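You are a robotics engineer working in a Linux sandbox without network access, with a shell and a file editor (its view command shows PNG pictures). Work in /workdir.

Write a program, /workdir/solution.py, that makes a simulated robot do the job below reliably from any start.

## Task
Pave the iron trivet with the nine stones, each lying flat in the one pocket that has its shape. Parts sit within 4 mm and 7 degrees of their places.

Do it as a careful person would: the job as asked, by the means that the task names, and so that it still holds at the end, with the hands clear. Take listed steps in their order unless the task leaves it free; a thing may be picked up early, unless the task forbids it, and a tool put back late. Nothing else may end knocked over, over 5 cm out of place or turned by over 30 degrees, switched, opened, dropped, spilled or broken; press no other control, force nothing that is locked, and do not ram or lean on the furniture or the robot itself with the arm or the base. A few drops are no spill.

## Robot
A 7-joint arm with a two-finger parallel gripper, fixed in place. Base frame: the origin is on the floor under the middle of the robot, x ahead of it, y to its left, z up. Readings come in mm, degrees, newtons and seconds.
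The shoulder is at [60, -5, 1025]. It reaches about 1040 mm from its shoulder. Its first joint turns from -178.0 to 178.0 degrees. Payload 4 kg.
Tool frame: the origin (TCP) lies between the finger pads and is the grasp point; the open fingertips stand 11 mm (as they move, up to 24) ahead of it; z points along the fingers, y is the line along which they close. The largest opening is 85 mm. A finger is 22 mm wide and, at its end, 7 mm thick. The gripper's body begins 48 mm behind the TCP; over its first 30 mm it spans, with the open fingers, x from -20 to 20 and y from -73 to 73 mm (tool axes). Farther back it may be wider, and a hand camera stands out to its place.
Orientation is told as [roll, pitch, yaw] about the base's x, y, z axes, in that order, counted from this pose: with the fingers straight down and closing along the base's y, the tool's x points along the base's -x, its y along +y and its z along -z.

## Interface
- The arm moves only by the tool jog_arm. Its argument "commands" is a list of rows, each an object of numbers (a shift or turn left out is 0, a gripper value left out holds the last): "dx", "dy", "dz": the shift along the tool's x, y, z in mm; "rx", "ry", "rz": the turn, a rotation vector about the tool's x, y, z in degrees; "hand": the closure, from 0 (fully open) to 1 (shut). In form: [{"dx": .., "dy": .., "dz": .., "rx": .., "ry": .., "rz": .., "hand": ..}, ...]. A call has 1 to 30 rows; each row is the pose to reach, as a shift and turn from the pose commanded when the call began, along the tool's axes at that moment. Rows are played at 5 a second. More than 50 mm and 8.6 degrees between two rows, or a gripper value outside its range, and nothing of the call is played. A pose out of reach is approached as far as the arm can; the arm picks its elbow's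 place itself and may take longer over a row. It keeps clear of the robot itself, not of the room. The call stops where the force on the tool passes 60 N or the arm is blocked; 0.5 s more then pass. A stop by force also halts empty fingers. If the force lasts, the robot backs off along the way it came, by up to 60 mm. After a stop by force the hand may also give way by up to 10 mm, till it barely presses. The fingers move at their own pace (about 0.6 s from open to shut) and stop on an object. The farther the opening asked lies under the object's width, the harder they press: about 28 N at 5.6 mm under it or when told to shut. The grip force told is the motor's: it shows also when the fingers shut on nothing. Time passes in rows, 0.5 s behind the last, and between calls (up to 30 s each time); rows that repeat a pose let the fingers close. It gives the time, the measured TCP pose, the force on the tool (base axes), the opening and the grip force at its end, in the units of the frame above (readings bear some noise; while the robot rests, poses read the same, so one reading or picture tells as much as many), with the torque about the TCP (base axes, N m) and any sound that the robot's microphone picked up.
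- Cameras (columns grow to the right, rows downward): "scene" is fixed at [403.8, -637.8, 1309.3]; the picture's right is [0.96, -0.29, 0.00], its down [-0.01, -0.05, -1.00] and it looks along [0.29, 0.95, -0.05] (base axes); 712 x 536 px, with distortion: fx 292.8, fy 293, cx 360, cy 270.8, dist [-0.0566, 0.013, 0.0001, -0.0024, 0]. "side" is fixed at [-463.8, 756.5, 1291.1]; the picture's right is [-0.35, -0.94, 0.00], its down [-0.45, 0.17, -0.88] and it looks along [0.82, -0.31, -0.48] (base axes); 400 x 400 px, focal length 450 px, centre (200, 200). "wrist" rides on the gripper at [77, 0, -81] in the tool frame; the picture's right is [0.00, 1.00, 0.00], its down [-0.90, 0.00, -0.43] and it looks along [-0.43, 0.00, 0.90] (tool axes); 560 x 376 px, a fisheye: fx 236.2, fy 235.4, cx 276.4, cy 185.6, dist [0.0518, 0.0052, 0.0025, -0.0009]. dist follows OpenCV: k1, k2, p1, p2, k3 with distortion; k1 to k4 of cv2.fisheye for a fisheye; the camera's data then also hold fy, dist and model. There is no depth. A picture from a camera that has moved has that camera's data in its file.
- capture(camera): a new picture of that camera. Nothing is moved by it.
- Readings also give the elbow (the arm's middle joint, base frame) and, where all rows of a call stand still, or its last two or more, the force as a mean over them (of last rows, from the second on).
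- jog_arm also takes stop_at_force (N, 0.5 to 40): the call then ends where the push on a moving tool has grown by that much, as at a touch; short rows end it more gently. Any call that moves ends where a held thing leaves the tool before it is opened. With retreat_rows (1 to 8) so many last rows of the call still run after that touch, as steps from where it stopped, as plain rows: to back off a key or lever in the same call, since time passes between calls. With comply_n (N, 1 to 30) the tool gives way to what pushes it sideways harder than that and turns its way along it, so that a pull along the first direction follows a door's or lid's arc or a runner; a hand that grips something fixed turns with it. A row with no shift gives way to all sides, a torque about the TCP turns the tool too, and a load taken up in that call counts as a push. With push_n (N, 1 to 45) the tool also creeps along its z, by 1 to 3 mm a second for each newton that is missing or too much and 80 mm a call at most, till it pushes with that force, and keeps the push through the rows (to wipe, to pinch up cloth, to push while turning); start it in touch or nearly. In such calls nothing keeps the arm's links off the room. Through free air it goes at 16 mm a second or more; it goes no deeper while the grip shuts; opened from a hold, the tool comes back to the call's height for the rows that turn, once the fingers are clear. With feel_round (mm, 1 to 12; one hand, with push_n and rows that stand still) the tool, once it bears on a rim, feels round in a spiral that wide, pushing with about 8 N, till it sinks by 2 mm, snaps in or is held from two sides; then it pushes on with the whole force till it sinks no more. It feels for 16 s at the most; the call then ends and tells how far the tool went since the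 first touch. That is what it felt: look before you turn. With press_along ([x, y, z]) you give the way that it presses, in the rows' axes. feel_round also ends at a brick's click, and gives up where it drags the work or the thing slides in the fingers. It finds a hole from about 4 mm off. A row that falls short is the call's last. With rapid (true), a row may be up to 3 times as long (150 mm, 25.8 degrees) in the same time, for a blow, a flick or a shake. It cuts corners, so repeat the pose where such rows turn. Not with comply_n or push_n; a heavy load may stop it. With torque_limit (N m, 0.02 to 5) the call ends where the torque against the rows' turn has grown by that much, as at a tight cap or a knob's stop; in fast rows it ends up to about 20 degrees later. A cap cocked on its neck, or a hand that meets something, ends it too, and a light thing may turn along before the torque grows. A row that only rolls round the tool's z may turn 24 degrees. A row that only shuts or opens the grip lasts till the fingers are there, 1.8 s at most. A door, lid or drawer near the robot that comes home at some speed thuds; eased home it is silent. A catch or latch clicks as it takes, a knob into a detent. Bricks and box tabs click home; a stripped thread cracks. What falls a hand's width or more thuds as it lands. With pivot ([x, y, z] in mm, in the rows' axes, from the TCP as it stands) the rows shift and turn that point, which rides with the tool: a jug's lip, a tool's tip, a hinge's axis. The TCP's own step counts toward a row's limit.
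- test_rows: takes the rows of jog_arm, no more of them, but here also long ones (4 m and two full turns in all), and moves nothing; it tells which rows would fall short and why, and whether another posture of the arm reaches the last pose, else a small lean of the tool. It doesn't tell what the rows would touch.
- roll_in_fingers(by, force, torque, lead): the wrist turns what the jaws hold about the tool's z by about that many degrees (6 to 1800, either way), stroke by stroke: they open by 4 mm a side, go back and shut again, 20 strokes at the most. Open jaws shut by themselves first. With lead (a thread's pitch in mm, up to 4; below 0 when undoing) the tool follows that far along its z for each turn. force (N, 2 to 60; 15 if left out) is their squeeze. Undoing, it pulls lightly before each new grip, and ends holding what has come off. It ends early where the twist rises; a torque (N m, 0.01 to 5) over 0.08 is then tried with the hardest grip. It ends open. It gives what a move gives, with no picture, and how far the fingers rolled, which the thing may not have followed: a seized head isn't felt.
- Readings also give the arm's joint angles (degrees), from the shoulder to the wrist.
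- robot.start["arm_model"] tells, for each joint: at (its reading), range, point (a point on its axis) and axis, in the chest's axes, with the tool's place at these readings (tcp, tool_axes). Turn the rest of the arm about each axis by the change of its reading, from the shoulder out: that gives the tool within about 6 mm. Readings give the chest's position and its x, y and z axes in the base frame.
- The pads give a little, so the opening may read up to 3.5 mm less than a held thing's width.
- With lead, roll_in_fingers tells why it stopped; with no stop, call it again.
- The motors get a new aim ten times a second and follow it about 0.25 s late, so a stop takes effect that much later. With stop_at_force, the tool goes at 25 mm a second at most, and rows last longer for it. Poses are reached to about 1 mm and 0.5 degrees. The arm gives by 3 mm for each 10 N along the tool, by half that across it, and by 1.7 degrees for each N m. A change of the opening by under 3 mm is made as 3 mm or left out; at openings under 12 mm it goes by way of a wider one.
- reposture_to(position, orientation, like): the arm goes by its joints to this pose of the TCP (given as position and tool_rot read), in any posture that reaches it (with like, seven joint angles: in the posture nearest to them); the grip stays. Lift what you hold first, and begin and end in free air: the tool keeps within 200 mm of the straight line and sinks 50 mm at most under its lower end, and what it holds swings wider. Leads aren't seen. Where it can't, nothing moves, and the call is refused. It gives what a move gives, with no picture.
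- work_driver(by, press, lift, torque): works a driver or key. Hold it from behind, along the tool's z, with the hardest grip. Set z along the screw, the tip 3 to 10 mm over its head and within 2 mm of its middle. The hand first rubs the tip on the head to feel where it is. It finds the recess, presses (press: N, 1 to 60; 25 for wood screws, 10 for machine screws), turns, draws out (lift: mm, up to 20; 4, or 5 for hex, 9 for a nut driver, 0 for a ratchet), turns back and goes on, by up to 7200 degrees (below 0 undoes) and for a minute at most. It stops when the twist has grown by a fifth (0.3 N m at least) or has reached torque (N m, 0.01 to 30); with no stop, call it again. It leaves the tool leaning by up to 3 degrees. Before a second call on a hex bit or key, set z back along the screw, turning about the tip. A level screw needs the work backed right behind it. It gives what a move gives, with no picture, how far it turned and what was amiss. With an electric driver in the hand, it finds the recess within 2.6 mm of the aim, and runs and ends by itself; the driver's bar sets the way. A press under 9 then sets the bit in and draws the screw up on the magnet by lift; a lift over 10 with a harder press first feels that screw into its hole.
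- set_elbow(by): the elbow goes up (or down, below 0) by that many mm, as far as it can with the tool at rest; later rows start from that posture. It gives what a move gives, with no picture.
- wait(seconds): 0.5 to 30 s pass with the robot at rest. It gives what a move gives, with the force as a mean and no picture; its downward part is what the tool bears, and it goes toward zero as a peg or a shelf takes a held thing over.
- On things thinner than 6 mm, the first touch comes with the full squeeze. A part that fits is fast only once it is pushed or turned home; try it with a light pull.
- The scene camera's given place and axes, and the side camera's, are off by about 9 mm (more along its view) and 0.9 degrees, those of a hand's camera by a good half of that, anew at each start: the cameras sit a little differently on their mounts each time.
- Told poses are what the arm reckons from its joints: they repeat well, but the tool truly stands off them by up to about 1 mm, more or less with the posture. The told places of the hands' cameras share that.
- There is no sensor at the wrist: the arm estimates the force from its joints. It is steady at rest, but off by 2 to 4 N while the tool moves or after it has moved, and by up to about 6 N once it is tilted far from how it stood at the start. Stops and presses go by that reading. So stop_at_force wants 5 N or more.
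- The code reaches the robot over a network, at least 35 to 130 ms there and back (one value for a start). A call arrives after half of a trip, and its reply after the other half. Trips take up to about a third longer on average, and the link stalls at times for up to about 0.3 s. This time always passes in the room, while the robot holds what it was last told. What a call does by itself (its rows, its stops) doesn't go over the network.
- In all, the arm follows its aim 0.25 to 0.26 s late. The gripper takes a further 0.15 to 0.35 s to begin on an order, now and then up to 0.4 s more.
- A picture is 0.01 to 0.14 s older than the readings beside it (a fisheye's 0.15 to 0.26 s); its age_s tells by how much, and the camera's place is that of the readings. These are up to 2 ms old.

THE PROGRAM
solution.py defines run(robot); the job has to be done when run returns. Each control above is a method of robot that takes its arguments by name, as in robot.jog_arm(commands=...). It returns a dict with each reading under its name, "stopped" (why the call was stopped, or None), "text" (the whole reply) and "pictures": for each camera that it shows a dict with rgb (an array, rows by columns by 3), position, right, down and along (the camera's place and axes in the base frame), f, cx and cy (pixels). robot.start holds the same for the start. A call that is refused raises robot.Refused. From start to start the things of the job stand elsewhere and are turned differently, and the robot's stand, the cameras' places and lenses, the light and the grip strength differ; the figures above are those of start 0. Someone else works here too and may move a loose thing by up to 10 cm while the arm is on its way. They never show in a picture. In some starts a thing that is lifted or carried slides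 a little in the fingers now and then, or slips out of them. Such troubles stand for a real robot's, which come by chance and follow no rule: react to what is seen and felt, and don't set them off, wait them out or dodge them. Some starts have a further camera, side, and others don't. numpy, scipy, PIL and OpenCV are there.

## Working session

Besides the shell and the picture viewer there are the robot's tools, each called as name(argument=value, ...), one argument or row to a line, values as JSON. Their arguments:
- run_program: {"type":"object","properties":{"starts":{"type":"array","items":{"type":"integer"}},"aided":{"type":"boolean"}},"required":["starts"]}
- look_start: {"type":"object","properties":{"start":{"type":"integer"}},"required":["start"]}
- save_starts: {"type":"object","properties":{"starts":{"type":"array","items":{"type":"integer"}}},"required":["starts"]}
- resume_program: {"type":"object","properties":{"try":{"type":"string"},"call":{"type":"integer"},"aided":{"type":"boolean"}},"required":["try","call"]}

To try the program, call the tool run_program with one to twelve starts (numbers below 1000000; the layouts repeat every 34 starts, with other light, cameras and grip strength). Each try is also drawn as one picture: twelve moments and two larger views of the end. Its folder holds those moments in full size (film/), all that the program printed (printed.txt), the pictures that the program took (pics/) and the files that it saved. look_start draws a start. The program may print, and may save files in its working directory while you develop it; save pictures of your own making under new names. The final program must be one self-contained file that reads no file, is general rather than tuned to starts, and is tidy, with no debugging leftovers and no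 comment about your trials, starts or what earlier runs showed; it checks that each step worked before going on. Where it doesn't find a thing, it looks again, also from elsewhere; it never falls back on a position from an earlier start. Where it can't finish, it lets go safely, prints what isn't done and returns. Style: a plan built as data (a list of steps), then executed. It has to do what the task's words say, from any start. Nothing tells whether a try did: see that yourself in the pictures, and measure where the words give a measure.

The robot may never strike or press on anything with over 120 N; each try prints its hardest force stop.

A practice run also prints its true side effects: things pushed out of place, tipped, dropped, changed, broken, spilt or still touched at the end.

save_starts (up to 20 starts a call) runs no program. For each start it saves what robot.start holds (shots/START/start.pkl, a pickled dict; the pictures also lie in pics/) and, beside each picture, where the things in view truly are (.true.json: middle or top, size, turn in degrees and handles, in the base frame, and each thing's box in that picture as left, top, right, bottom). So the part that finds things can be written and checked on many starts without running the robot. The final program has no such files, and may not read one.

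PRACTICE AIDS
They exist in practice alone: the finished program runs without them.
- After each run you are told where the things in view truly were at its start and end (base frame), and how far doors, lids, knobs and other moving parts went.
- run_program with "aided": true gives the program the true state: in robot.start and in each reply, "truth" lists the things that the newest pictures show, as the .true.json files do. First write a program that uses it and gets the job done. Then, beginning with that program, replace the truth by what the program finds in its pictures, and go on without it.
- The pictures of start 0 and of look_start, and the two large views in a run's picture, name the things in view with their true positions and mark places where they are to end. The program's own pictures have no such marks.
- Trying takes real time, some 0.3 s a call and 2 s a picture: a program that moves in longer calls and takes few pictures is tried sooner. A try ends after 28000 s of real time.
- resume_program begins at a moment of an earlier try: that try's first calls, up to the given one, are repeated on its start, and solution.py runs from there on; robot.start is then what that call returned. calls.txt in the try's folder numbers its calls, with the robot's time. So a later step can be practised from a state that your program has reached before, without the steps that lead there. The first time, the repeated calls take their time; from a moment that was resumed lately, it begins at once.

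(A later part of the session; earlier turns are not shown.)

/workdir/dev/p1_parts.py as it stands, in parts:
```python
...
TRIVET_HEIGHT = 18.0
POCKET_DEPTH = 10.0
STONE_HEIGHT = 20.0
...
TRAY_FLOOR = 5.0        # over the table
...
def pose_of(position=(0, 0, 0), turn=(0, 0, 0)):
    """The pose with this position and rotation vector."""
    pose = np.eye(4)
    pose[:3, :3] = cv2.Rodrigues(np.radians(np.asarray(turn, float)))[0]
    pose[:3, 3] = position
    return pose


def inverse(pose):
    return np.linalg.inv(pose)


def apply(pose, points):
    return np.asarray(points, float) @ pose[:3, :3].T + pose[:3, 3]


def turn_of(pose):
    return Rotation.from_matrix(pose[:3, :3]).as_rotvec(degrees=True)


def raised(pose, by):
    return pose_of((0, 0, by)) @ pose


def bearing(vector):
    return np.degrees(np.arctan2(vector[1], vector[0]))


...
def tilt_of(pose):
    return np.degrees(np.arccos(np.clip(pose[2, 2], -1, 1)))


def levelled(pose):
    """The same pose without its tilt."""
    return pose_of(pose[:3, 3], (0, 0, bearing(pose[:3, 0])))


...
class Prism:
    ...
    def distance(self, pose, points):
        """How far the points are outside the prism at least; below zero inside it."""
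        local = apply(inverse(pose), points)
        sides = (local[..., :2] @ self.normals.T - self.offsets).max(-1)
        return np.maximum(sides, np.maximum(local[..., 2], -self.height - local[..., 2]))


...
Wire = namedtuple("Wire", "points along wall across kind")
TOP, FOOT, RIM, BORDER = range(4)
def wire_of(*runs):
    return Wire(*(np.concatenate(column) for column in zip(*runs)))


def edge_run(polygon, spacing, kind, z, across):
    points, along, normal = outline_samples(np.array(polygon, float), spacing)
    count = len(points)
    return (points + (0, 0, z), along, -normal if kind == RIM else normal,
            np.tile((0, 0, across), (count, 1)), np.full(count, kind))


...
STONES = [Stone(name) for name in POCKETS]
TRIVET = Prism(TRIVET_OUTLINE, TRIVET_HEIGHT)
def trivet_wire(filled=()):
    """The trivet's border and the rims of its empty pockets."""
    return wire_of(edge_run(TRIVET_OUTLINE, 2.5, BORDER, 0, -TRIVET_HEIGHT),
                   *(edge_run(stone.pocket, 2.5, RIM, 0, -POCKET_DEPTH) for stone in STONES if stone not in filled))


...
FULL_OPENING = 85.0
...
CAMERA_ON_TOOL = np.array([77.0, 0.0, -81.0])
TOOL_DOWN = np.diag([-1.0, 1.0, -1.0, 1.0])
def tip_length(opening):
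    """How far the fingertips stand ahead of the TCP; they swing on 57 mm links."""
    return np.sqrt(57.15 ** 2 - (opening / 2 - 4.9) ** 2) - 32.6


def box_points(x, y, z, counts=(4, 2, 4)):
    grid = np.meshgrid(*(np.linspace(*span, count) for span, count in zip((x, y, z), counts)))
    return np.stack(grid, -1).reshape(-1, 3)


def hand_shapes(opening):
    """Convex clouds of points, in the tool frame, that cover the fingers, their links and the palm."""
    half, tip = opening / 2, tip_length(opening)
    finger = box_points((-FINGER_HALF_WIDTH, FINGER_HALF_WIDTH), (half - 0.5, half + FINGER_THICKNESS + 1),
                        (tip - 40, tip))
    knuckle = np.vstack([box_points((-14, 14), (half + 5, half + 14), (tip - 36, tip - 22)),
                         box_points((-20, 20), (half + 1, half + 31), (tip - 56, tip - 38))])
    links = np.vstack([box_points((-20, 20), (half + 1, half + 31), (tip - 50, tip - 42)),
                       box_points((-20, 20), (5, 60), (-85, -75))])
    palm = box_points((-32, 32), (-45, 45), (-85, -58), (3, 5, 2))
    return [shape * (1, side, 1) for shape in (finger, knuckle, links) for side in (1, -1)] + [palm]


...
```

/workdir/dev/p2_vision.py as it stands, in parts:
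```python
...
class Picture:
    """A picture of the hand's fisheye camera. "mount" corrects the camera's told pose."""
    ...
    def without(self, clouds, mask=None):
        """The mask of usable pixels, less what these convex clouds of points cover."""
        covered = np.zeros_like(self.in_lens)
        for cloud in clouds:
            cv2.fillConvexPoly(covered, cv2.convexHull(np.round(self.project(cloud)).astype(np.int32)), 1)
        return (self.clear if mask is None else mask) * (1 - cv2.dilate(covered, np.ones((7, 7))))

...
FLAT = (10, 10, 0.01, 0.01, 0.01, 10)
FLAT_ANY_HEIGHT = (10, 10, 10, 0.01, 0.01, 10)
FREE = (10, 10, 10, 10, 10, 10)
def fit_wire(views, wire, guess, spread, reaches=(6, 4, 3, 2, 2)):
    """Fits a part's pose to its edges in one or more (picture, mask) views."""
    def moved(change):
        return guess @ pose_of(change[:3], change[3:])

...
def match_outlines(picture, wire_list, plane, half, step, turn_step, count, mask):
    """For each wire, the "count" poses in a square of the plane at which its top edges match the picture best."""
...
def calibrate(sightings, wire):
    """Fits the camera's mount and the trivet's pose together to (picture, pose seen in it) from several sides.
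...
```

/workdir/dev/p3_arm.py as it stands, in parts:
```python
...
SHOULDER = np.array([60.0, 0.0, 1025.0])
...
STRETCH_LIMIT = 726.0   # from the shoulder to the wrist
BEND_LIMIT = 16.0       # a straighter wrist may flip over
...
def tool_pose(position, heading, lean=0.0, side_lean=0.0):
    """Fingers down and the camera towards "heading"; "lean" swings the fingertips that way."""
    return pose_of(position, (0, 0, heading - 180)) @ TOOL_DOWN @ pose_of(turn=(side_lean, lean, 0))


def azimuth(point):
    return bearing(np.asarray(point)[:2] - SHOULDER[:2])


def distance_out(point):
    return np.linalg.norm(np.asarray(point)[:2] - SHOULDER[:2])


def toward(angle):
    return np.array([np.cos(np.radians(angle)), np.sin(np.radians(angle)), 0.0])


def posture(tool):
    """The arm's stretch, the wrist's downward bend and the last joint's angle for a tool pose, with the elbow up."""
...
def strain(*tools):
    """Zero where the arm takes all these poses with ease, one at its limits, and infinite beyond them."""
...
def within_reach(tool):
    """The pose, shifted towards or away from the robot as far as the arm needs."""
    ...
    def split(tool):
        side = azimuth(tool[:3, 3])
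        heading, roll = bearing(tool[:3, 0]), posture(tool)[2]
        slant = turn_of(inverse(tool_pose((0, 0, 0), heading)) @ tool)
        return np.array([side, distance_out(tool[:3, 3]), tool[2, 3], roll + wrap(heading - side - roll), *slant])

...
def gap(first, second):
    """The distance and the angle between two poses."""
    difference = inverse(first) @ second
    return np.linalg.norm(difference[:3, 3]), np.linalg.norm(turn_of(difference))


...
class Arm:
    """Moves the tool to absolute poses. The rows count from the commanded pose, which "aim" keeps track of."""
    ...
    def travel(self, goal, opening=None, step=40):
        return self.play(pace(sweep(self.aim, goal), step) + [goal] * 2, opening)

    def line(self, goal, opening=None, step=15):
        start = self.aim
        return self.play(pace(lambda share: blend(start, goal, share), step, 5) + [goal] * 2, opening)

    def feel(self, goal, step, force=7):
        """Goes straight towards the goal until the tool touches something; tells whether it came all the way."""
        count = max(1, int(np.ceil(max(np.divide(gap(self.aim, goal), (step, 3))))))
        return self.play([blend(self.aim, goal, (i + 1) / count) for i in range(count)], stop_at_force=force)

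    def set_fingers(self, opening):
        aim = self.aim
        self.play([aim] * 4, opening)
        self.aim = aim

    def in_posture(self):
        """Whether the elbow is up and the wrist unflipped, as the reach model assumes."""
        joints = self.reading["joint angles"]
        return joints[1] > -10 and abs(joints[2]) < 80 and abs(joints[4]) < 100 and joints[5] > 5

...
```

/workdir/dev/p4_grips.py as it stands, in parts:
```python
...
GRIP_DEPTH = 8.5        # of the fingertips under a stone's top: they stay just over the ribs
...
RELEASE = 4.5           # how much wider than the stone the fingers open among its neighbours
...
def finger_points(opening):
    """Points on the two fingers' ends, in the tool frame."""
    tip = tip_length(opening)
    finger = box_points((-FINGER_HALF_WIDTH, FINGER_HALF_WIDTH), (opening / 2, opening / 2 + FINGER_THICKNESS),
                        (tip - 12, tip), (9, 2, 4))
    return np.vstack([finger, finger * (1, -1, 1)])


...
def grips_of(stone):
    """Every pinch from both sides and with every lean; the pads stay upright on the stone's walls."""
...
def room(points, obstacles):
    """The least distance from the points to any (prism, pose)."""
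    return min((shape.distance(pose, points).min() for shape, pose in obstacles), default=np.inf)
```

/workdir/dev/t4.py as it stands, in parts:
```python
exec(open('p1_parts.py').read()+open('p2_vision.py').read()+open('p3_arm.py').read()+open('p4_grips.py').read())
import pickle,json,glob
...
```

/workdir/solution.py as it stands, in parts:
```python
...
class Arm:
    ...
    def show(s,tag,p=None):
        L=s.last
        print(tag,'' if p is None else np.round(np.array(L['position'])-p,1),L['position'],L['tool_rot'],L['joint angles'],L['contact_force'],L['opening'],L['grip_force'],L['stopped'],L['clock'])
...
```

```bash
cd /workdir/dev; sed -i 's/^LEANS = .*/LEANS = (0, 8, 15, 20, 25, 30, 37, 45)/' p4_grips.py
python3 - <<'E'
s=open('p1_parts.py').read()
s=s.replace('''    knuckle = np.vstack([box_points((-14, 14), (half + 5, half + 14), (tip - 36, tip - 22)),
                         box_points((-20, 20), (half + 1, half + 31), (tip - 56, tip - 38))])
    links = np.vstack([box_points((-20, 20), (half + 1, half + 31), (tip - 50, tip - 42)),
''','''    knuckle = np.vstack([box_points((-8, 8), (half + 5, half + 12), (tip - 36, tip - 10)),
                         box_points((-18, 18), (half + 1, half + 24), (tip - 56, tip - 40))])
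    links = np.vstack([box_points((-20, 20), (half + 1, half + 31), (tip - 52, tip - 46)),
''')
open('p1_parts.py','w').write(s)
E
cat > p5_job.py <<'E'
# ---------------------------------------------------------------------------- the job

TABLE_GUESS = 760.0     # a dining table's height, to begin the search with; the true one is measured
SURE = 0.62             # the least agreement of edges that counts as seeing a part
CLEARANCE = 20.0        # under a carried stone
ATTEMPTS = 7            # for each stone


class Setback(Exception):
    """A step did not work out; the plan has to be made anew."""


def viewpoint(spot, height, turn=0.0, lean=12.0, aside=0.0):
    """A tool pose from which the camera, "height" over the spot, sees it clear of the fingers."""
    heading = azimuth(spot) + turn
    tool = tool_pose((0, 0, 0), heading, lean)
    camera = (spot + (0, 0, height) - toward(heading) * height * np.tan(np.radians(13 - lean))
              + toward(heading + 90) * aside)
    return within_reach(pose_of(camera - apply(tool, CAMERA_ON_TOOL)) @ tool)


def misfit(stone, pose, goal):
    """How far the stone's corners are from where they would be at the goal: sideways, and in height."""
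    shifts = apply(inverse(goal) @ pose, stone.bottom) - stone.bottom
    return np.linalg.norm(shifts[:, :2], axis=1).max(), np.abs(shifts[:, 2]).max()


def clusters(points, reach):
    """The points in groups, each point within "reach" of another of its group."""
    groups = []
    for point in points:
        near = [group for group in groups if min(np.linalg.norm(point - other) for other in group) < reach]
        groups = [group for group in groups if not any(group is other for other in near)] + [sum(near, [point])]
    return groups


class Job:
    """What is known of the table, and the steps that a plan is made of."""

    def __init__(self, robot):
        self.robot = robot
        self.arm = Arm(robot)
        self.grips = {stone: grips_of(stone) for stone in STONES}
        self.mount = np.eye(4)
        self.trivet = None      # its pose
        self.calibrated = False
        self.loose = {}         # stone: pose
        self.seated = {}        # stone: pose in the trivet's frame
        self.last_seen = {}     # stone: position
        self.floors = []        # outlines of tray floor where a stone may be set down
        self.held = None        # the stone in the hand,
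        self.in_hand = None     # its pose in the tool frame,
        self.taken_from = None  # and where it lay
        self.inspected = False
        self.setbacks = dict.fromkeys([None, *STONES], 0)

    # ------------------------------------------------------------------------ what lies where

    @property
    def table(self):
        return TABLE_GUESS if self.trivet is None else self.trivet[2, 3] - TRIVET_HEIGHT

    def stones_about(self, but=None):
        poses = {**self.loose, **{stone: self.trivet @ pose for stone, pose in self.seated.items()}}
        return [(stone, pose) for stone, pose in poses.items() if stone is not but]

    def safe_height(self):
        """Over everything that lies about, with room to spare."""
        tops = [apply(pose, stone.top)[:, 2].max() for stone, pose in self.stones_about()]
        return max([self.table + TRIVET_HEIGHT + STONE_HEIGHT - POCKET_DEPTH, *tops]) + CLEARANCE

    def is_seated(self, stone, pose):
        sideways, height = misfit(stone, pose, self.trivet @ stone.seat)
        return sideways < 3.2 and height < 3.0

    def record(self, stone, pose):
        self.forget(stone)
        self.last_seen[stone] = pose[:3, 3]
        if self.is_seated(stone, pose):
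            self.seated[stone] = inverse(self.trivet) @ pose
        else:
            self.loose[stone] = pose

    def forget(self, stone):
        self.loose.pop(stone, None)
        self.seated.pop(stone, None)

    def could_lie(self, stone, pose):
        """Whether a stone can rest so. Empty pockets and flat things that share its outline lie too low."""
        ground = self.table
        if TRIVET.distance(raised(self.trivet, 50), pose[:3, 3] * (1, 1, 0) + (0, 0, self.trivet[2, 3] + 41)) < -8:
            ground += TRIVET_HEIGHT - POCKET_DEPTH
        lowest = apply(pose, stone.bottom)[:, 2].min()
        return ground - 4 < lowest < self.table + 55 and tilt_of(pose) < 50

    # ------------------------------------------------------------------------ moving and looking

    def lowest_point(self, tool):
        points = finger_points(self.arm.opening)
        if self.held:
            points = np.vstack([points, apply(self.in_hand, self.held.skin)])
        return apply(tool, points)[:, 2].min()

    def above(self, tool):
        return raised(tool, max(0, self.safe_height() - self.lowest_point(tool)))

    def check_hold(self):
        if self.held and not self.arm.gripping:
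            self.last_seen[self.held] = apply(self.arm.pose, self.in_hand[:3, 3])
            self.held = None
            raise Setback("the stone slipped out of the fingers")

    def rise(self):
        if self.safe_height() - self.lowest_point(self.arm.aim) > 3:
            self.arm.line(within_reach(self.above(self.arm.aim)), step=12)
            self.check_hold()

    def go(self, goal, opening=None):
        """Rises, and travels to the goal over everything that lies about."""
        self.rise()
        for _ in range(2):
            arrived = self.arm.travel(goal, opening, 28 if self.held else 40)
            self.check_hold()
            if arrived:
                return
        raise Setback("the arm did not get there")

    def look(self):
        return Picture(self.robot.capture(camera="wrist")["pictures"]["wrist"], self.arm.reading, self.mount)

    def look_from(self, *viewpoints):
        pictures = []
        for tool in viewpoints:
            self.go(tool, FULL_OPENING)
            pictures.append(self.look())
        return pictures

    def fit_stone(self, stone, pictures, guess, spread, reaches=(6, 4, 3, 2, 2)):
        """Fits a stone, leaving out the edges that are sunk in the trivet."""
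        showing = TRIVET.distance(self.trivet, apply(guess, stone.wire.points)) > -1.5
        showing |= stone.wire.kind == TOP
        wire = Wire(*(column[showing] for column in stone.wire))
        return fit_wire([(picture, picture.clear) for picture in pictures], wire, guess, spread, reaches)

    def trivet_mask(self, picture):
        clouds = [apply(pose, stone.skin) for stone, pose in self.stones_about()]
        if self.held:
            clouds.append(apply(picture.tool @ self.in_hand, self.held.skin))
        return picture.without(clouds)

    def follow_trivet(self, picture):
        """The trivet's pose in this picture, or None if it is not where it was."""
        fit = fit_wire([(picture, self.trivet_mask(picture))], trivet_wire(self.seated), self.trivet,
                       (3, 3, 0.4, 0.08, 0.08, 1), (5, 3, 2, 2))
        note("  trivet", inverse(self.trivet) @ fit.pose, fit.score, fit.seen)  # DBG
        if fit.score < SURE or fit.seen < 0.05:
            return None
        self.trivet = pose_of((*fit.pose[:2, 3], self.trivet[2, 3]), (0, 0, bearing(fit.pose[:3, 0])))
        return fit.pose

    def spot_trivet(self, picture, around, half):
        """Searches a picture for the trivet, along with the stones that are seated in it."""
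        wire = wire_of(trivet_wire(self.seated),
                       *(edge_run(apply(pose, stone.top)[:, :2], 2.5, TOP, stone.seat[2, 3], -STONE_HEIGHT)
                         for stone, pose in self.seated.items()))
        plane = pose_of((*around[:2], self.table + TRIVET_HEIGHT))
        guesses = match_outlines(picture, [wire], plane, half, 3, 4, 8, picture.clear)[0]
        fits = [fit_wire([(picture, picture.clear)], wire, guess, FLAT_ANY_HEIGHT) for guess in guesses]
        best = max(fits, key=lambda fit: fit.score * min(1, fit.seen / 0.4))
        note("  spot trivet", best.pose, best.score, best.seen, sorted(round(f.score, 2) for f in fits))  # DBG
        return best.pose if best.score > SURE and best.seen > 0.3 else None

    def locate(self, wanted, spot):
        """Looks at a spot from two sides and records the wanted stones that both pictures show."""
        spot = np.array([*spot[:2], self.table + TRAY_FLOOR + STONE_HEIGHT])
        pictures = self.look_from(*(viewpoint(spot, 225, aside=aside) for aside in (-60, 60)))
        found = []
        for picture in pictures:
            matches = match_outlines(picture, [stone.wire for stone in wanted], pose_of(spot), 170, 2, 6, 5,
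                                     picture.clear)
            for stone, guesses in zip(wanted, matches):
                for guess in guesses:
                    fit = self.fit_stone(stone, [picture], guess, (10, 10, 10, 3, 3, 10), (4, 3, 2))
                    if fit.score > 0.45:
                        fit = self.fit_stone(stone, pictures, fit.pose, FREE, (7, 5, 4, 3, 2, 2))
                        if fit.seen > 0.7 and self.could_lie(stone, fit.pose):
                            found.append((fit.score, stone, fit.pose))
        note("  locate", spot, [(s.name, [round(f[0], 2) for f in found if f[1] is s]) for s in wanted])  # DBG
        taken = {}
        for score, stone, pose in sorted(found, key=lambda entry: -entry[0]):
            if score > SURE and stone not in taken and all(gap(pose, other)[0] > 19 for other in taken.values()):
                taken[stone] = pose
        for stone, pose in taken.items():
            flat = self.fit_stone(stone, pictures, levelled(pose), FLAT_ANY_HEIGHT, (3, 2, 2))
            self.record(stone, flat.pose if tilt_of(pose) < 3.5 else pose)
            note("   found", stone.name, pose, flat.pose, flat.score, stone in self.seated)  # DBG

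    def glimpse(self, wanted, spot):
        """Where a picture from high over the spot seems to show the wanted stones."""
        picture, = self.look_from(viewpoint(spot, 370))
        plane = pose_of((*spot[:2], self.table + TRAY_FLOOR + STONE_HEIGHT))
        matches = match_outlines(picture, [stone.wire for stone in wanted], plane, 480, 2, 6, 6, picture.clear)
        places = []
        for stone, guesses in zip(wanted, matches):
            fits = [self.fit_stone(stone, [picture], guess, (10, 10, 0.5, 0.01, 0.01, 10), (3, 2, 2))
                    for guess in guesses]
            fits = [fit for fit in fits if fit.score > SURE and fit.seen > 0.7
                    and np.linalg.norm(fit.pose[:2, 3] - (self.trivet @ stone.seat)[:2, 3]) > 20]
            if fits:
                places.append(max(fits, key=lambda fit: fit.score).pose[:3, 3])
        note("  glimpse", [np.round(p) for p in places])  # DBG
        return places

    # ------------------------------------------------------------------------ choosing grips

    def pick_opening(self, stone, pose, grip):
        """The opening with which the fingers come down round the stone, and the room that this leaves them."""
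        obstacles = self.stones_about(but=stone) + [(TRIVET, raised(self.trivet, -1.5))]
        best = (-np.inf, 0)
        for extra in (18, 12, 8, RELEASE):
            opening = min(grip.width + extra, FULL_OPENING)
            points = apply(pose @ grip.hold, finger_points(opening))
            spare = min(room(points, obstacles), points[:, 2].min() - self.table - TRAY_FLOOR, extra / 2)
            best = max(best, (spare, opening))
        return best[1], best[0]

    def pick_cost(self, stone, pose, grip):
        tool = pose @ grip.hold
        cost = strain(tool, raised(tool, 45))
        if cost < np.inf:
            cost += crowding(self.pick_opening(stone, pose, grip)[1])
        return cost + grip.cost

    def seat_rooms(self, stone, grip):
        """The arm's strain in seating the stone with this grip, and the fingers' room from each other seat."""
        tool = self.trivet @ stone.seat @ grip.hold
        points = apply(stone.seat @ grip.hold, finger_points(grip.width + RELEASE))
        return strain(tool, raised(tool, 40)), [room(points, [(other, other.seat)]) for other in STONES]

    def options(self, stone):
        """For each grip: the cost of picking, the strain of seating, and the cost of each neighbour's being there."""
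        pose = self.loose.get(stone)
        picks = np.array([grip.cost if pose is None else self.pick_cost(stone, pose, grip)
                          for grip in self.grips[stone]])
        strains, rooms = zip(*(self.seat_rooms(stone, grip) for grip in self.grips[stone]))
        return picks, np.array(strains), np.vectorize(crowding)(rooms)

    def best_route(self, stone, options, present):
        """The cheapest (cost, grip, whether to set the stone down and grip it anew) with these stones seated."""
        picks, strains, crowds = options
        seats = strains + crowds[:, [other in present for other in STONES]].max(1, initial=0)
        grips = self.grips[stone]
        direct = picks + seats
        relayed = picks.min() + min(seats + [grip.cost for grip in grips]) + 3 + 0.3 * (len(STONES) - len(present))
        if direct.min() <= relayed:
            return direct.min(), grips[direct.argmin()], False
        return relayed, grips[picks.argmin()], True

    def routes(self, stones):
        """The stones as (stone, grip, regrip), in the order that leaves the fingers the most room."""
        options = {stone: self.options(stone) for stone in stones}
        on_trivet = {stone for stone in stones if room(apply(self.loose[stone], stone.skin),
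                                                       [(TRIVET, raised(self.trivet, 15))]) < 5}
        best = {frozenset(): (0.0, [])}
        for _ in stones:
            longer = {}
            for done, (cost, order) in best.items():
                for stone in (stone for stone in stones if stone not in done):
                    extra, grip, regrip = self.best_route(stone, options[stone], done | set(self.seated))
                    total = cost + min(extra, 1000) + 50 * len(on_trivet - done - {stone})
                    if total < longer.get(done | {stone}, (np.inf,))[0]:
                        longer[done | {stone}] = (total, order + [(stone, grip, regrip)])
            best = longer
        return best[frozenset(stones)][1]

    def resting_place(self, stone):
        """A free place on a tray for the held stone from which it can be gripped well for its pocket."""
        hold = inverse(self.in_hand)
        others = self.stones_about() + [(TRIVET, raised(self.trivet, 15))]
        height = self.table + TRAY_FLOOR + STONE_HEIGHT
        _, strains, crowds = self.options(stone)
        seats = (strains + crowds[:, [other in self.seated for other in STONES]].max(1, initial=0)
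                 + [grip.cost for grip in self.grips[stone]])
        onward = [(seats[i], self.grips[stone][i]) for i in np.argsort(seats)[:6]]

        def free(points):
            return min(room(points, others), 30)

        spots = [(np.array([x, y, height]), floor) for floor in self.floors
                 for x in np.arange(floor[:, 0].min(), floor[:, 0].max(), 15)
                 for y in np.arange(floor[:, 1].min(), floor[:, 1].max(), 15)]
        ring = np.array([38 * toward(angle) for angle in range(0, 360, 30)]) - (0, 0, 5)
        spots.sort(key=lambda entry: abs(distance_out(entry[0]) - 570) / 30 - free(entry[0] + ring)
                   - 3 * min(0, cv2.pointPolygonTest(entry[1], tuple(entry[0][:2]), True) - 33))
        best = (np.inf, self.taken_from)
        for spot, _ in spots[:5]:
            for angle in range(0, 360, 15):
                pose = pose_of(spot, (0, 0, angle))
                cost = strain(pose @ hold, raised(pose @ hold, 45))
                if cost < np.inf:
                    points = np.vstack([apply(pose, stone.skin), apply(pose @ hold, finger_points(self.arm.opening + 10))])
                    cost += 2 * crowding(free(points) - 4)
                    cost += min(100, *(seat + strain(pose @ grip.hold, raised(pose @ grip.hold, 45))
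                                       for seat, grip in onward))
                    if cost < best[0]:
                        best = (cost, pose)
        note("  resting place", best[0], best[1])  # DBG
        return best[1]

    # ------------------------------------------------------------------------ steps that look

    def take_posture(self):
        side = azimuth(self.arm.pose[:3, 3] if self.trivet is None else self.trivet[:3, 3])
        self.rise()
        if self.arm.pose[2, 3] < self.table + 220:
            self.arm.line(within_reach(raised(self.arm.aim, self.table + 240 - self.arm.pose[2, 3])), step=30)
        self.arm.take_posture(tool_pose(SHOULDER + 430 * toward(side) + (0, 0, 50), side, 12))
        if not self.arm.in_posture():
            raise Setback("the arm is not in its working posture")

    def find_trivet(self):
        """Searches the table from above, then looks again from right over what was found."""
        side = azimuth(self.arm.pose[:3, 3] if self.trivet is None else self.trivet[:3, 3])
        for turn in (0, 35, -35, 70, -70, 105):
            spot = (SHOULDER + 560 * toward(np.clip(side + turn, -60, 125))) * (1, 1, 0) + (0, 0, self.table)
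            pose = self.spot_trivet(*self.look_from(viewpoint(spot, 380)), spot, 480)
            if pose is not None:
                pose = self.spot_trivet(*self.look_from(viewpoint(pose[:3, 3], 250)), pose[:3, 3], 150)
            if pose is not None:
                height = self.trivet[2, 3] if self.calibrated else pose[2, 3]
                self.trivet = levelled(raised(pose, height - pose[2, 3]))
                return
        raise Setback("the trivet was not found")

    def calibrate_camera(self):
        """Measures how the camera sits on the hand, from views of the trivet with the hand turned and leaning."""
        sightings = []
        middle = self.trivet[:3, 3]
        for turn, lean in ((0, 8), (80, -12), (80, 33), (-80, 33), (-80, -12)):
            picture, = self.look_from(viewpoint(middle, 195, turn, lean))
            pose = self.spot_trivet(picture, middle, 120)
            if pose is not None:
                sightings.append((picture, pose))
        if len(sightings) >= 4:
            mount, trivet, miss = calibrate(sightings, trivet_wire())
            note("  calibrated", mount[:3, 3], turn_of(mount), trivet, miss)  # DBG
            if miss < 0.9:
                self.mount, self.trivet, self.calibrated = mount, levelled(trivet), True
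                return
        self.find_trivet()
        raise Setback("the views of the trivet do not agree")

    def find_stones(self, stones):
        """Looks where the stones were last seen, then over the whole table, then closely place by place."""
        def missing():
            return [stone for stone in stones if stone not in self.loose and stone not in self.seated]

        def visit(places):
            for group in sorted(clusters(places, 135), key=lambda group: azimuth(group[0])):
                if missing():
                    self.locate(missing(), (np.min(group, 0) + np.max(group, 0)) / 2)

        def beside_trivet(aside, beyond=0):
            return self.trivet[:3, 3] + aside * toward(side + 90) + beyond * toward(side)

        side = azimuth(self.trivet[:3, 3])
        visit([self.last_seen[stone] for stone in missing() if stone in self.last_seen])
        for aside in (0, 300, -300):
            if missing():
                visit(self.glimpse(missing(), beside_trivet(aside)))
        for beyond in (0, 150, -120):
            visit([beside_trivet(aside, beyond) for aside in (-400, -200, 0, 200, 400)])
        if not self.floors:
            self.note_floors()
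        for stone in missing():
            self.setbacks[stone] += 2
        if missing():
            raise Setback("not found: " + ", ".join(stone.name for stone in missing()))

    def note_floors(self):
        """What lies between the stones of one tray is that tray's floor."""
        for group in clusters([pose[:3, 3] for pose in self.loose.values()], 135):
            corners = [apply(pose, stone.top)[:, :2] for stone, pose in self.loose.items()
                       if any(np.array_equal(pose[:3, 3], point) for point in group)]
            self.floors.append(cv2.convexHull(np.vstack(corners).astype(np.float32))[:, 0])

    def inspect(self):
        """Measures every seated stone from three sides."""
        middle = self.trivet[:3, 3]
        pictures = self.look_from(*(viewpoint(middle, 200, lean=lean, aside=aside)
                                    for lean, aside in ((5, -75), (22, 0), (5, 75))))
        if self.follow_trivet(pictures[1]) is None:
            self.find_trivet()
            raise Setback("the trivet has been moved")
        for stone in list(self.seated):
            fit = self.fit_stone(stone, pictures, self.trivet @ stone.seat, FREE)
            note("  inspect", stone.name, inverse(self.trivet @ stone.seat) @ fit.pose, fit.score, misfit(stone, fit.pose, self.trivet @ stone.seat))  # DBG
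            if fit.score < SURE or not self.is_seated(stone, fit.pose):
                self.forget(stone)
                self.setbacks[stone] += 1
        self.inspected = True

    # ------------------------------------------------------------------------ steps that handle a stone

    def pick(self, stone, grip):
        expected = self.loose[stone]
        if self.pick_cost(stone, expected, grip) == np.inf:
            raise Setback("the fingers cannot get at the stone")
        opening, _ = self.pick_opening(stone, expected, grip)
        self.go(within_reach(self.above(expected @ grip.hold)), opening)
        fit = self.fit_stone(stone, [self.look()], expected, FLAT)
        note("  before pick", inverse(expected) @ fit.pose, fit.score, fit.seen, opening)  # DBG
        if fit.score < SURE or fit.seen < 0.5 or misfit(stone, fit.pose, expected)[0] > 6:
            self.forget(stone)
            raise Setback("the stone is not where it was")

        grasp = fit.pose @ grip.hold
        self.forget(stone)
        self.arm.line(raised(grasp, GRIP_DEPTH + 7))
        if not self.arm.feel(grasp, 3) and gap(self.arm.pose, grasp)[0] > 2.5:
            raise Setback("the fingers met something on the way down")
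        self.arm.set_fingers(0)
        note("  grip", grip.width, self.arm.opening, self.arm.reading["grip_force"], inverse(grasp) @ self.arm.pose)  # DBG
        if not self.arm.gripping or abs(self.arm.opening - grip.width) > 7:
            self.arm.set_fingers(opening)
            raise Setback("the fingers did not close on the stone")
        self.held, self.taken_from = stone, fit.pose
        self.in_hand = inverse(self.arm.pose) @ fit.pose
        self.inspected = False
        self.rise()
        self.see_in_hand(self.look())

    def see_in_hand(self, picture):
        """Measures how the stone sits in the fingers; if it has slid or swung, searches for it."""
        stone, expected = self.held, picture.tool @ self.in_hand
        fit = self.fit_stone(stone, [picture], expected, (3, 3, 1, 2, 2, 3), (8, 5, 3, 2, 2))
        if fit.score < 0.8:
            pads = pose_of((0, 0, tip_length(picture.opening) - 4))
            guesses = [picture.tool @ pads @ pose_of((slide, 0, sink), (0, swing, 0)) @ inverse(pads) @ self.in_hand
                       for slide in (0, -6, 6, -12, 12) for sink in (0, 5) for swing in (0, -10, 10, -22, 22, -36, 36)]
            fits = [self.fit_stone(stone, [picture], guess, (5, 5, 5, 6, 6, 6), (8, 5, 3, 2)) for guess in guesses]
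            best = max(fits, key=lambda other: other.score * min(1, other.seen / 0.6))
            if best.score > fit.score + 0.05:
                fit = self.fit_stone(stone, [picture], best.pose, (3, 3, 3, 4, 4, 4), (3, 2, 2))
        note("  in hand", inverse(expected) @ fit.pose, fit.score, fit.seen, picture.opening)  # DBG
        if fit.score < 0.5:
            self.arm.reading = self.robot.wait(seconds=0.5)
            self.check_hold()
            raise Setback("the stone cannot be made out in the fingers")
        self.in_hand = inverse(picture.tool) @ fit.pose

    def aim_at_pocket(self, stone):
        """Looks at the held stone and the trivet together; gives the stone's seat and the tool's pose for it."""
        picture = self.look()
        self.see_in_hand(picture)
        trivet = self.follow_trivet(picture)
        if trivet is None:
            self.refind_trivet()
            return None
        seat = trivet @ stone.seat
        tool = seat @ inverse(self.in_hand)
        fingers = apply(tool, finger_points(self.arm.opening + RELEASE + 1))
        note("  aim", strain(tool), room(fingers, self.stones_about()), fingers[:, 2].min() - trivet[2, 3])  # DBG
        if posture(tool)[0] > STRETCH_LIMIT + 5 or posture(tool)[1] < BEND_LIMIT - 8:
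            raise Setback("the pocket is out of reach with this grip")
        if room(fingers, self.stones_about()) < -1.5 or fingers[:, 2].min() < trivet[2, 3] - 6:
            raise Setback("the fingers have no room with this grip")
        if room(apply(raised(seat, 5), stone.skin), self.stones_about()) < 0:
            raise Setback("another stone lies over the pocket")
        return seat, tool

    def refind_trivet(self):
        """With a stone in the hand, looks for a trivet that has been moved."""
        self.go(within_reach(raised(self.arm.aim, 130)))
        pose = self.spot_trivet(self.look(), self.trivet[:3, 3], 200)
        if pose is None:
            self.trivet_lost = True
            raise Setback("the trivet is not where it was")
        self.trivet = levelled(raised(pose, self.trivet[2, 3] - pose[2, 3]))

    def carry(self, stone):
        """Brings the stone over its pocket, turned to fit."""
        for _ in range(3):
            self.go(within_reach(self.above(self.trivet @ stone.seat @ inverse(self.in_hand))))
            if self.aim_at_pocket(stone):
                return
        raise Setback("the trivet cannot be made out")

    def insert(self, stone):
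        """Lines the stone up just over the rim and lowers it by feel, until it is seen to be in the pocket."""
        hover = POCKET_DEPTH + 3
        for _ in range(5):
            self.arm.line(raised(self.trivet @ stone.seat @ inverse(self.in_hand), hover), step=8)
            self.check_hold()
            aimed = self.aim_at_pocket(stone)
            if aimed is None:
                self.carry(stone)
                continue
            seat, tool = aimed
            if misfit(stone, self.arm.pose @ self.in_hand, raised(seat, hover))[0] > 2.5:
                continue
            for _ in range(3):
                note("  line up", misfit(stone, self.arm.pose @ self.in_hand, raised(seat, hover)))  # DBG
                if misfit(stone, self.arm.pose @ self.in_hand, seat)[0] < 0.5:
                    break
                self.arm.line(raised(tool, hover - 1))
            over_ribs = self.trivet[2, 3] + 0.5 - apply(tool, finger_points(self.arm.opening))[:, 2].min()
            self.arm.feel(raised(tool, max(over_ribs, -0.5)), 1.2, 6)
            self.check_hold()
            note("  down", inverse(seat) @ self.arm.pose @ self.in_hand, self.arm.reading["contact_force"], self.arm.reading["stopped"])  # DBG
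            self.see_in_hand(self.look())
            pose = self.arm.pose @ self.in_hand
            highest = apply(inverse(seat) @ pose, stone.top)[:, 2].max()
            note("  in pocket", inverse(seat) @ pose, highest, misfit(stone, pose, seat))  # DBG
            if highest < POCKET_DEPTH - 3 and misfit(stone, pose, seat)[0] < 3:
                return
            self.arm.line(raised(self.arm.aim, hover), step=6)
            self.check_hold()
            self.see_in_hand(self.look())
        raise Setback("the stone does not go into its pocket")

    def let_go(self, extra):
        """Opens the fingers a little and rises; tells where the stone was left."""
        stone, pose = self.held, self.arm.pose @ self.in_hand
        self.held = None
        self.last_seen[stone] = pose[:3, 3]
        for more in (1, 4, 10):
            self.arm.set_fingers(min(FULL_OPENING, self.arm.opening + extra + more))
            if self.arm.reading["grip_force"] < 3:
                break
        note("  let go", self.arm.opening, self.arm.reading["grip_force"])  # DBG
        self.arm.line(raised(self.arm.aim, GRIP_DEPTH + 4), step=6)
        self.rise()
        return pose

    def release(self, stone):
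        self.let_go(RELEASE)
        seat = self.trivet @ stone.seat
        fit = self.fit_stone(stone, [self.look()], seat, (3, 3, 0.3, 0.3, 0.3, 3))
        note("  released", inverse(seat) @ fit.pose, fit.score, fit.seen)  # DBG
        if fit.score < 0.7 or not self.is_seated(stone, fit.pose):
            raise Setback("the stone does not seem to lie flat in its pocket")
        self.record(stone, fit.pose)

    def set_down(self, stone):
        """Lays the held stone on a tray, to be gripped anew."""
        place = self.resting_place(stone)
        self.go(within_reach(self.above(place @ inverse(self.in_hand))))
        tool = within_reach(place @ inverse(self.in_hand))
        self.arm.line(raised(tool, 28))
        self.arm.feel(raised(tool, -2), 2.5, 6)
        self.check_hold()
        self.let_go(10)

    # ------------------------------------------------------------------------ safety

    def free_hand(self):
        """Puts down whatever the hand holds: on a tray if the arm gets there, else gently where it is."""
        try:
            if self.held:
                self.set_down(self.held)
        except (Setback, self.robot.Refused):
            if self.held:
                drop = self.lowest_point(self.arm.aim) - self.table
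                self.arm.feel(raised(self.arm.aim, -drop), 3, 6)
                self.let_go(10)

    def withdraw(self):
        self.free_hand()
        self.rise()
        self.arm.line(within_reach(raised(self.arm.aim, max(0, self.table + 200 - self.arm.pose[2, 3]))), step=30)


def crowding(spare):
    """The cost of having only so much room beside the fingers."""
    return np.inf if spare < -1.2 else 0.5 * max(0.0, 2.5 - spare) ** 2


# ---------------------------------------------------------------------------- the plan

# "stone" is the one that a setback in this step counts against.
Step = namedtuple("Step", "action arguments stone")


def make_plan(job):
    """The steps that lead on from what is known now; empty when nothing is left to do."""
    plan = []
    if not job.arm.in_posture() or job.trivet is None:
        plan.append(Step(job.take_posture, (), None))
    if job.trivet is None or job.trivet_lost:
        plan.append(Step(job.find_trivet, (), None))
    if not job.calibrated:
        plan.append(Step(job.calibrate_camera, (), None))
    wanted = [stone for stone in STONES if stone not in job.seated and job.setbacks[stone] < ATTEMPTS]
    unknown = [stone for stone in wanted if stone not in job.loose]
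    if unknown:
        plan.append(Step(job.find_stones, (unknown,), None))
    if plan:
        return plan

    for stone, grip, regrip in job.routes(wanted):
        plan.append(Step(job.pick, (stone, grip), stone))
        if regrip:
            return plan + [Step(job.set_down, (stone,), stone)]
        plan += [Step(action, (stone,), stone) for action in (job.carry, job.insert, job.release)]
    if plan or not job.inspected:
        plan.append(Step(job.inspect, (), None))
    return plan


def execute(job, plan):
    """Carries out the steps up to the first setback, which leaves the hand empty."""
    for step in plan:
        note(step.action.__name__, step.stone.name if step.stone else "", job.arm.reading["clock"], job.arm.reading["joint angles"], *([g.width, g.cost, tilt_of(g.hold @ TOOL_DOWN)] for g in step.arguments if isinstance(g, Grip)))  # DBG
        try:
            step.action(*step.arguments)
        except (Setback, job.robot.Refused) as setback:
            print(f"{step.stone.name if step.stone else step.action.__name__}: {setback}")
            job.setbacks[step.stone] += 1
            job.free_hand()
            return


def run(robot):
    job = Job(robot)
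    for _ in range(80):
        plan = make_plan(job)
        if not plan or job.setbacks[None] > ATTEMPTS:
            break
        execute(job, plan)
    job.withdraw()
    left = [stone.name for stone in STONES if stone not in job.seated]
    print("Not in their pockets: " + ", ".join(left) if left else "All nine stones lie in their pockets.")
E
python3 - <<'E'
s=open('p5_job.py').read()
s=s.replace("        self.calibrated = False\n","        self.trivet_lost = False\n        self.calibrated = False\n")
s=s.replace("""                self.trivet = levelled(raised(pose, height - pose[2, 3]))
                return""","""                self.trivet, self.trivet_lost = levelled(raised(pose, height - pose[2, 3])), False
                return""")
open('p5_job.py','w').write(s)
E
cat > p9_debug.py <<'E'


import pickle
def _fmt(a):
    if isinstance(a, np.ndarray) and a.shape == (4, 4):
        return "<%.2f %.2f %.2f | %.2f %.2f %.2f>" % (*a[:3, 3], *turn_of(a))
    if isinstance(a, (float, np.floating)):
        return "%.2f" % a
    if isinstance(a, np.ndarray):
        return str(np.round(a, 2).tolist())
    if isinstance(a, (list, tuple)):
        return "[" + " ".join(_fmt(x) for x in a) + "]"
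    return str(a)
def note(*a):
    print(*(_fmt(x) for x in a))
_LOG = []
_look, _run, _play = Job.look, run, Arm.play
def _dlook(self):
    r = self.robot.capture(camera="wrist")
    p = Picture(r["pictures"]["wrist"], self.arm.reading, self.mount)
    _LOG.append(dict(data=r["pictures"]["wrist"], reading={k: v for k, v in self.arm.reading.items() if k not in ("pictures", "truth")},
                     mount=self.mount, trivet=self.trivet, held=self.held and self.held.name, in_hand=self.in_hand,
                     seated={s.name: q for s, q in self.seated.items()}, loose={s.name: q for s, q in self.loose.items()}, truth=r.get("truth")))
    print("  [pic %d]" % (len(_LOG) - 1))
    return p
def _dplay(self, poses, opening=None, **o):
    ok = _play(self, poses, opening, **o)
    if not ok:
        print("  !stop", self.reading["stopped"], _fmt(inverse(poses[-1]) @ self.pose), self.reading["contact_force"], self.reading["joint angles"], self.reading["clock"])
    extra = [l for l in self.reading["text"].split("\n") if "sound" in l or "heard" in l]
    if extra: print("  !", extra)
    return ok
Job.look, Arm.play = _dlook, _dplay
def run(robot):
    try:
        _run(robot)
    finally:
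        pickle.dump(_LOG, open("log.pkl", "wb"))
E
cat > build.sh <<'E'
#!/bin/bash
cd /workdir/dev
if [ "$1" = final ]; then cat p1_parts.py p2_vision.py p3_arm.py p4_grips.py p5_job.py | grep -v '# DBG$' > ../solution.py
else cat p1_parts.py p2_vision.py p3_arm.py p4_grips.py p5_job.py p9_debug.py $1 > ../solution.py; fi
python3 -m py_compile ../solution.py && wc -l ../solution.py; rm -rf ../__pycache__
E
chmod +x build.sh; ./build.sh
```

```text
1332 ../solution.py
```

run_program(
  starts=[0],
  aided=true,
)

```text
start 0: the program ran to its end; ended at 218 s after 126 calls; force stops 0; side effects: none; picture: runs/006_start0/film.png
truly, at the start (base frame, mm): iron trivet middle [434.0, 521.0, 769.0], turned -46.0 degrees; beige stone middle [274.0, 665.0, 775.0], turned -3.0 degrees; grey stone middle [193.0, 598.0, 775.0], turned 96.0 degrees; brown stone middle [172.0, 694.0, 775.0], turned 104.0 degrees; brown stone middle [76.0, 733.0, 775.0], turned -5.0 degrees; beige stone middle [147.0, 803.0, 775.0], turned -4.0 degrees; grey stone middle [624.0, 158.0, 775.0], turned -77.0 degrees; grey stone middle [540.0, 247.0, 775.0], turned 179.0 degrees; brown stone middle [616.0, 311.0, 775.0], turned 54.0 degrees; beige stone middle [699.0, 226.0, 775.0], turned 114.0 degrees; beech stone tray middle [621.0, 236.0, 766.0], turned -46.0 degrees
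truly, at the end (base frame, mm): iron trivet middle [434.0, 521.0, 769.0], turned -46.0 degrees; beige stone middle [274.0, 665.0, 775.0], turned -3.0 degrees; grey stone middle [193.0, 598.0, 775.0], turned 96.0 degrees; brown stone middle [172.0, 694.0, 775.0], turned 104.0 degrees; brown stone middle [76.0, 733.0, 775.0], turned -5.0 degrees; beige stone middle [147.0, 803.0, 775.0], turned -4.0 degrees; grey stone middle [624.0, 158.0, 775.0], turned -77.0 degrees; grey stone middle [540.0, 247.0, 775.0], turned 179.0 degrees; brown stone middle [616.0, 311.0, 775.0], turned 54.0 degrees; beige stone middle [699.0, 226.0, 775.0], turned 114.0 degrees; lighter safety catch middle [589.0, 626.0, 789.0], slid to 0.0 (shut 0.0, open 14.0); long candle lighter middle [616.0, 684.0, 772.0], turned -25.0 degrees; lighter button middle [607.0, 664.0, 789.0], slid to -0.0 (shut 0.0, open 3.0); sunset slide middle [689.0, 414.0, 761.0], turned -38.0 degrees; walnut stone tray middle [173.0, 699.0, 766.0], turned -49.0 degrees; brass candle snuffer middle [511.0, 784.0, 782.0], turned 127.0 degrees
truly, parts that move: lighter safety catch slides from 0 (shut) to 14 (open) mm: 0 at the start, 0 to 0 on the way, 0 at the end; lighter button slides from 0 (shut) to 3 (open) mm: -0 at the start, -0 to -0 on the way, -0 at the end
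 0.55 0.56 0.96]
  [pic 41]
  spot trivet <435.03 521.13 783.79 | 0.00 0.00 -46.99> 0.66 0.11 [0.15 0.40 0.44 0.45 0.46 0.50 0.55 0.66]
  [pic 42]
  spot trivet <430.23 521.05 785.07 | 0.00 -0.00 -46.87> 0.95 0.54 [0.33 0.36 0.36 0.53 0.61 0.61 0.62 0.95]
  [pic 43]
  spot trivet <430.38 520.52 784.62 | 0.00 0.00 -46.78> 0.97 0.63 [0.27 0.28 0.28 0.30 0.63 0.65 0.65 0.97]
calibrate_camera: the views of the trivet do not agree
calibrate_camera  165.80 [89.10 45.20 65.10 84.00 -48.30 67.20 35.40]
  [pic 44]
  spot trivet <431.28 520.83 784.91 | 0.00 0.00 -46.78> 0.97 0.67 [0.25 0.27 0.29 0.45 0.61 0.61 0.61 0.97]
  [pic 45]
  spot trivet <433.27 521.13 785.13 | -0.00 0.00 -46.89> 0.91 0.19 [0.42 0.42 0.48 0.63 0.80 0.81 0.82 0.91]
  [pic 46]
  spot trivet <435.93 515.40 782.00 | -0.00 0.00 -46.64> 0.92 0.22 [0.16 0.23 0.30 0.51 0.52 0.92 0.92 0.92]
  [pic 47]
  spot trivet <430.11 526.26 783.33 | 0.00 -0.00 -46.45> 0.96 0.25 [0.21 0.24 0.26 0.26 0.30 0.32 0.52 0.96]
  [pic 48]
  spot trivet <429.70 526.76 783.04 | 0.00 -0.00 43.06> 0.63 0.13 [0.15 0.17 0.43 0.49 0.56 0.57 0.60 0.63]
  [pic 49]
  spot trivet <430.54 521.11 784.81 | 0.00 -0.00 -46.86> 0.96 0.56 [0.33 0.35 0.35 0.53 0.61 0.61 0.63 0.96]
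  [pic 50]
  spot trivet <430.45 520.88 784.59 | 0.00 0.00 -46.78> 0.97 0.63 [0.28 0.28 0.28 0.30 0.63 0.64 0.65 0.97]
calibrate_camera: the views of the trivet do not agree
calibrate_camera  191.20 [89.00 44.90 64.70 84.40 -48.20 66.60 35.30]
  [pic 51]
  spot trivet <431.43 520.82 784.94 | 0.00 0.00 -46.81> 0.97 0.66 [0.24 0.27 0.29 0.44 0.61 0.61 0.62 0.97]
  [pic 52]
  spot trivet <433.45 521.08 785.01 | -0.00 0.00 -46.88> 0.91 0.19 [0.37 0.56 0.73 0.81 0.82 0.82 0.91 0.91]
  [pic 53]
  spot trivet <435.96 515.35 782.05 | -0.00 0.00 -46.71> 0.90 0.22 [0.15 0.16 0.22 0.27 0.51 0.90 0.90 0.90]
  [pic 54]
  spot trivet <430.20 526.10 783.60 | 0.00 -0.00 -46.45> 0.96 0.25 [0.23 0.24 0.24 0.30 0.38 0.43 0.57 0.96]
  [pic 55]
  spot trivet <395.92 568.41 795.19 | -0.00 -0.00 -139.10> 0.26 0.34 [0.26 0.45 0.47 0.49 0.50 0.51 0.58 0.64]
  [pic 56]
  spot trivet <430.60 520.90 785.04 | 0.00 -0.00 -46.85> 0.95 0.56 [0.31 0.35 0.36 0.53 0.59 0.61 0.62 0.95]
  [pic 57]
  spot trivet <430.85 520.46 784.50 | 0.00 0.00 -46.76> 0.97 0.63 [0.27 0.27 0.28 0.30 0.63 0.64 0.65 0.97]
calibrate_camera: the views of the trivet do not agree
Not in their pockets: grey corner, brown shield, beige corner, brown wedge, beige centre, grey block, beige long, grey trapezium, brown corner
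```

```bash
cd /workdir/dev; cat > view.py <<'E'
import sys,pickle,cv2,numpy as np,glob
run=glob.glob(f'/workdir/runs/{int(sys.argv[1]):03d}_*')[0]; L=pickle.load(open(run+'/log.pkl','rb'))
ims=[]
for i in map(int,sys.argv[2:]):
    im=L[i]['data']['rgb'][:,:,::-1].copy(); cv2.putText(im,str(i),(5,20),0,.7,(0,255,0),2); ims.append(im)
n=3 if len(ims)>4 or len(ims)==3 else 2
while len(ims)%n: ims.append(ims[0]*0)
cv2.imwrite('/tmp/v/a.jpg',np.vstack([np.hstack(ims[i:i+n]) for i in range(0,len(ims),n)]),[1,90])
E
python3 view.py 6 0 2 3 4 5 6; head -20 ../runs/006_start0/printed.txt | cut -c1-200
```

```text
take_posture  0.00 [1.40 14.90 -31.30 80.00 7.70 87.10 147.80]
find_trivet  8.30 [15.70 8.30 -10.70 93.50 2.30 66.30 -1.70]
  [pic 0]
  spot trivet <432.36 523.59 787.85 | 0.00 0.00 -46.80> 0.97 0.69 [0.37 0.39 0.45 0.54 0.55 0.55 0.97 0.97]
  [pic 1]
  spot trivet <430.21 521.04 784.59 | 0.00 0.00 -46.81> 0.97 0.59 [0.24 0.26 0.26 0.27 0.61 0.61 0.63 0.97]
calibrate_camera  13.70 [44.10 34.60 -17.70 81.00 13.20 54.30 -10.00]
  [pic 2]
  spot trivet <431.24 520.92 785.21 | 0.00 0.00 -46.77> 0.97 0.68 [0.23 0.28 0.28 0.44 0.61 0.62 0.62 0.97]
  [pic 3]
  spot trivet <433.31 521.62 785.18 | -0.00 0.00 -46.87> 0.91 0.19 [0.44 0.53 0.62 0.81 0.82 0.82 0.91 0.91]
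  [pic 4]
  spot trivet <435.94 515.52 782.06 | -0.00 0.00 -46.72> 0.91 0.22 [0.16 0.17 0.22 0.27 0.52 0.91 0.91 0.91]
  [pic 5]
  spot trivet <429.98 526.26 783.35 | 0.00 -0.00 -46.44> 0.96 0.25 [0.22 0.23 0.26 0.29 0.37 0.44 0.57 0.96]
  [pic 6]
  spot trivet <432.65 519.92 775.49 | -0.00 0.00 132.98> 0.58 0.15 [0.16 0.48 0.49 0.51 0.52 0.58 0.59 0.63]
  [pic 7]
  spot trivet <430.30 521.06 784.97 | 0.00 -0.00 -46.88> 0.95 0.56 [0.32 0.34 0.35 0.51 0.62 0.62 0.63 0.95]
  [pic 8]
```

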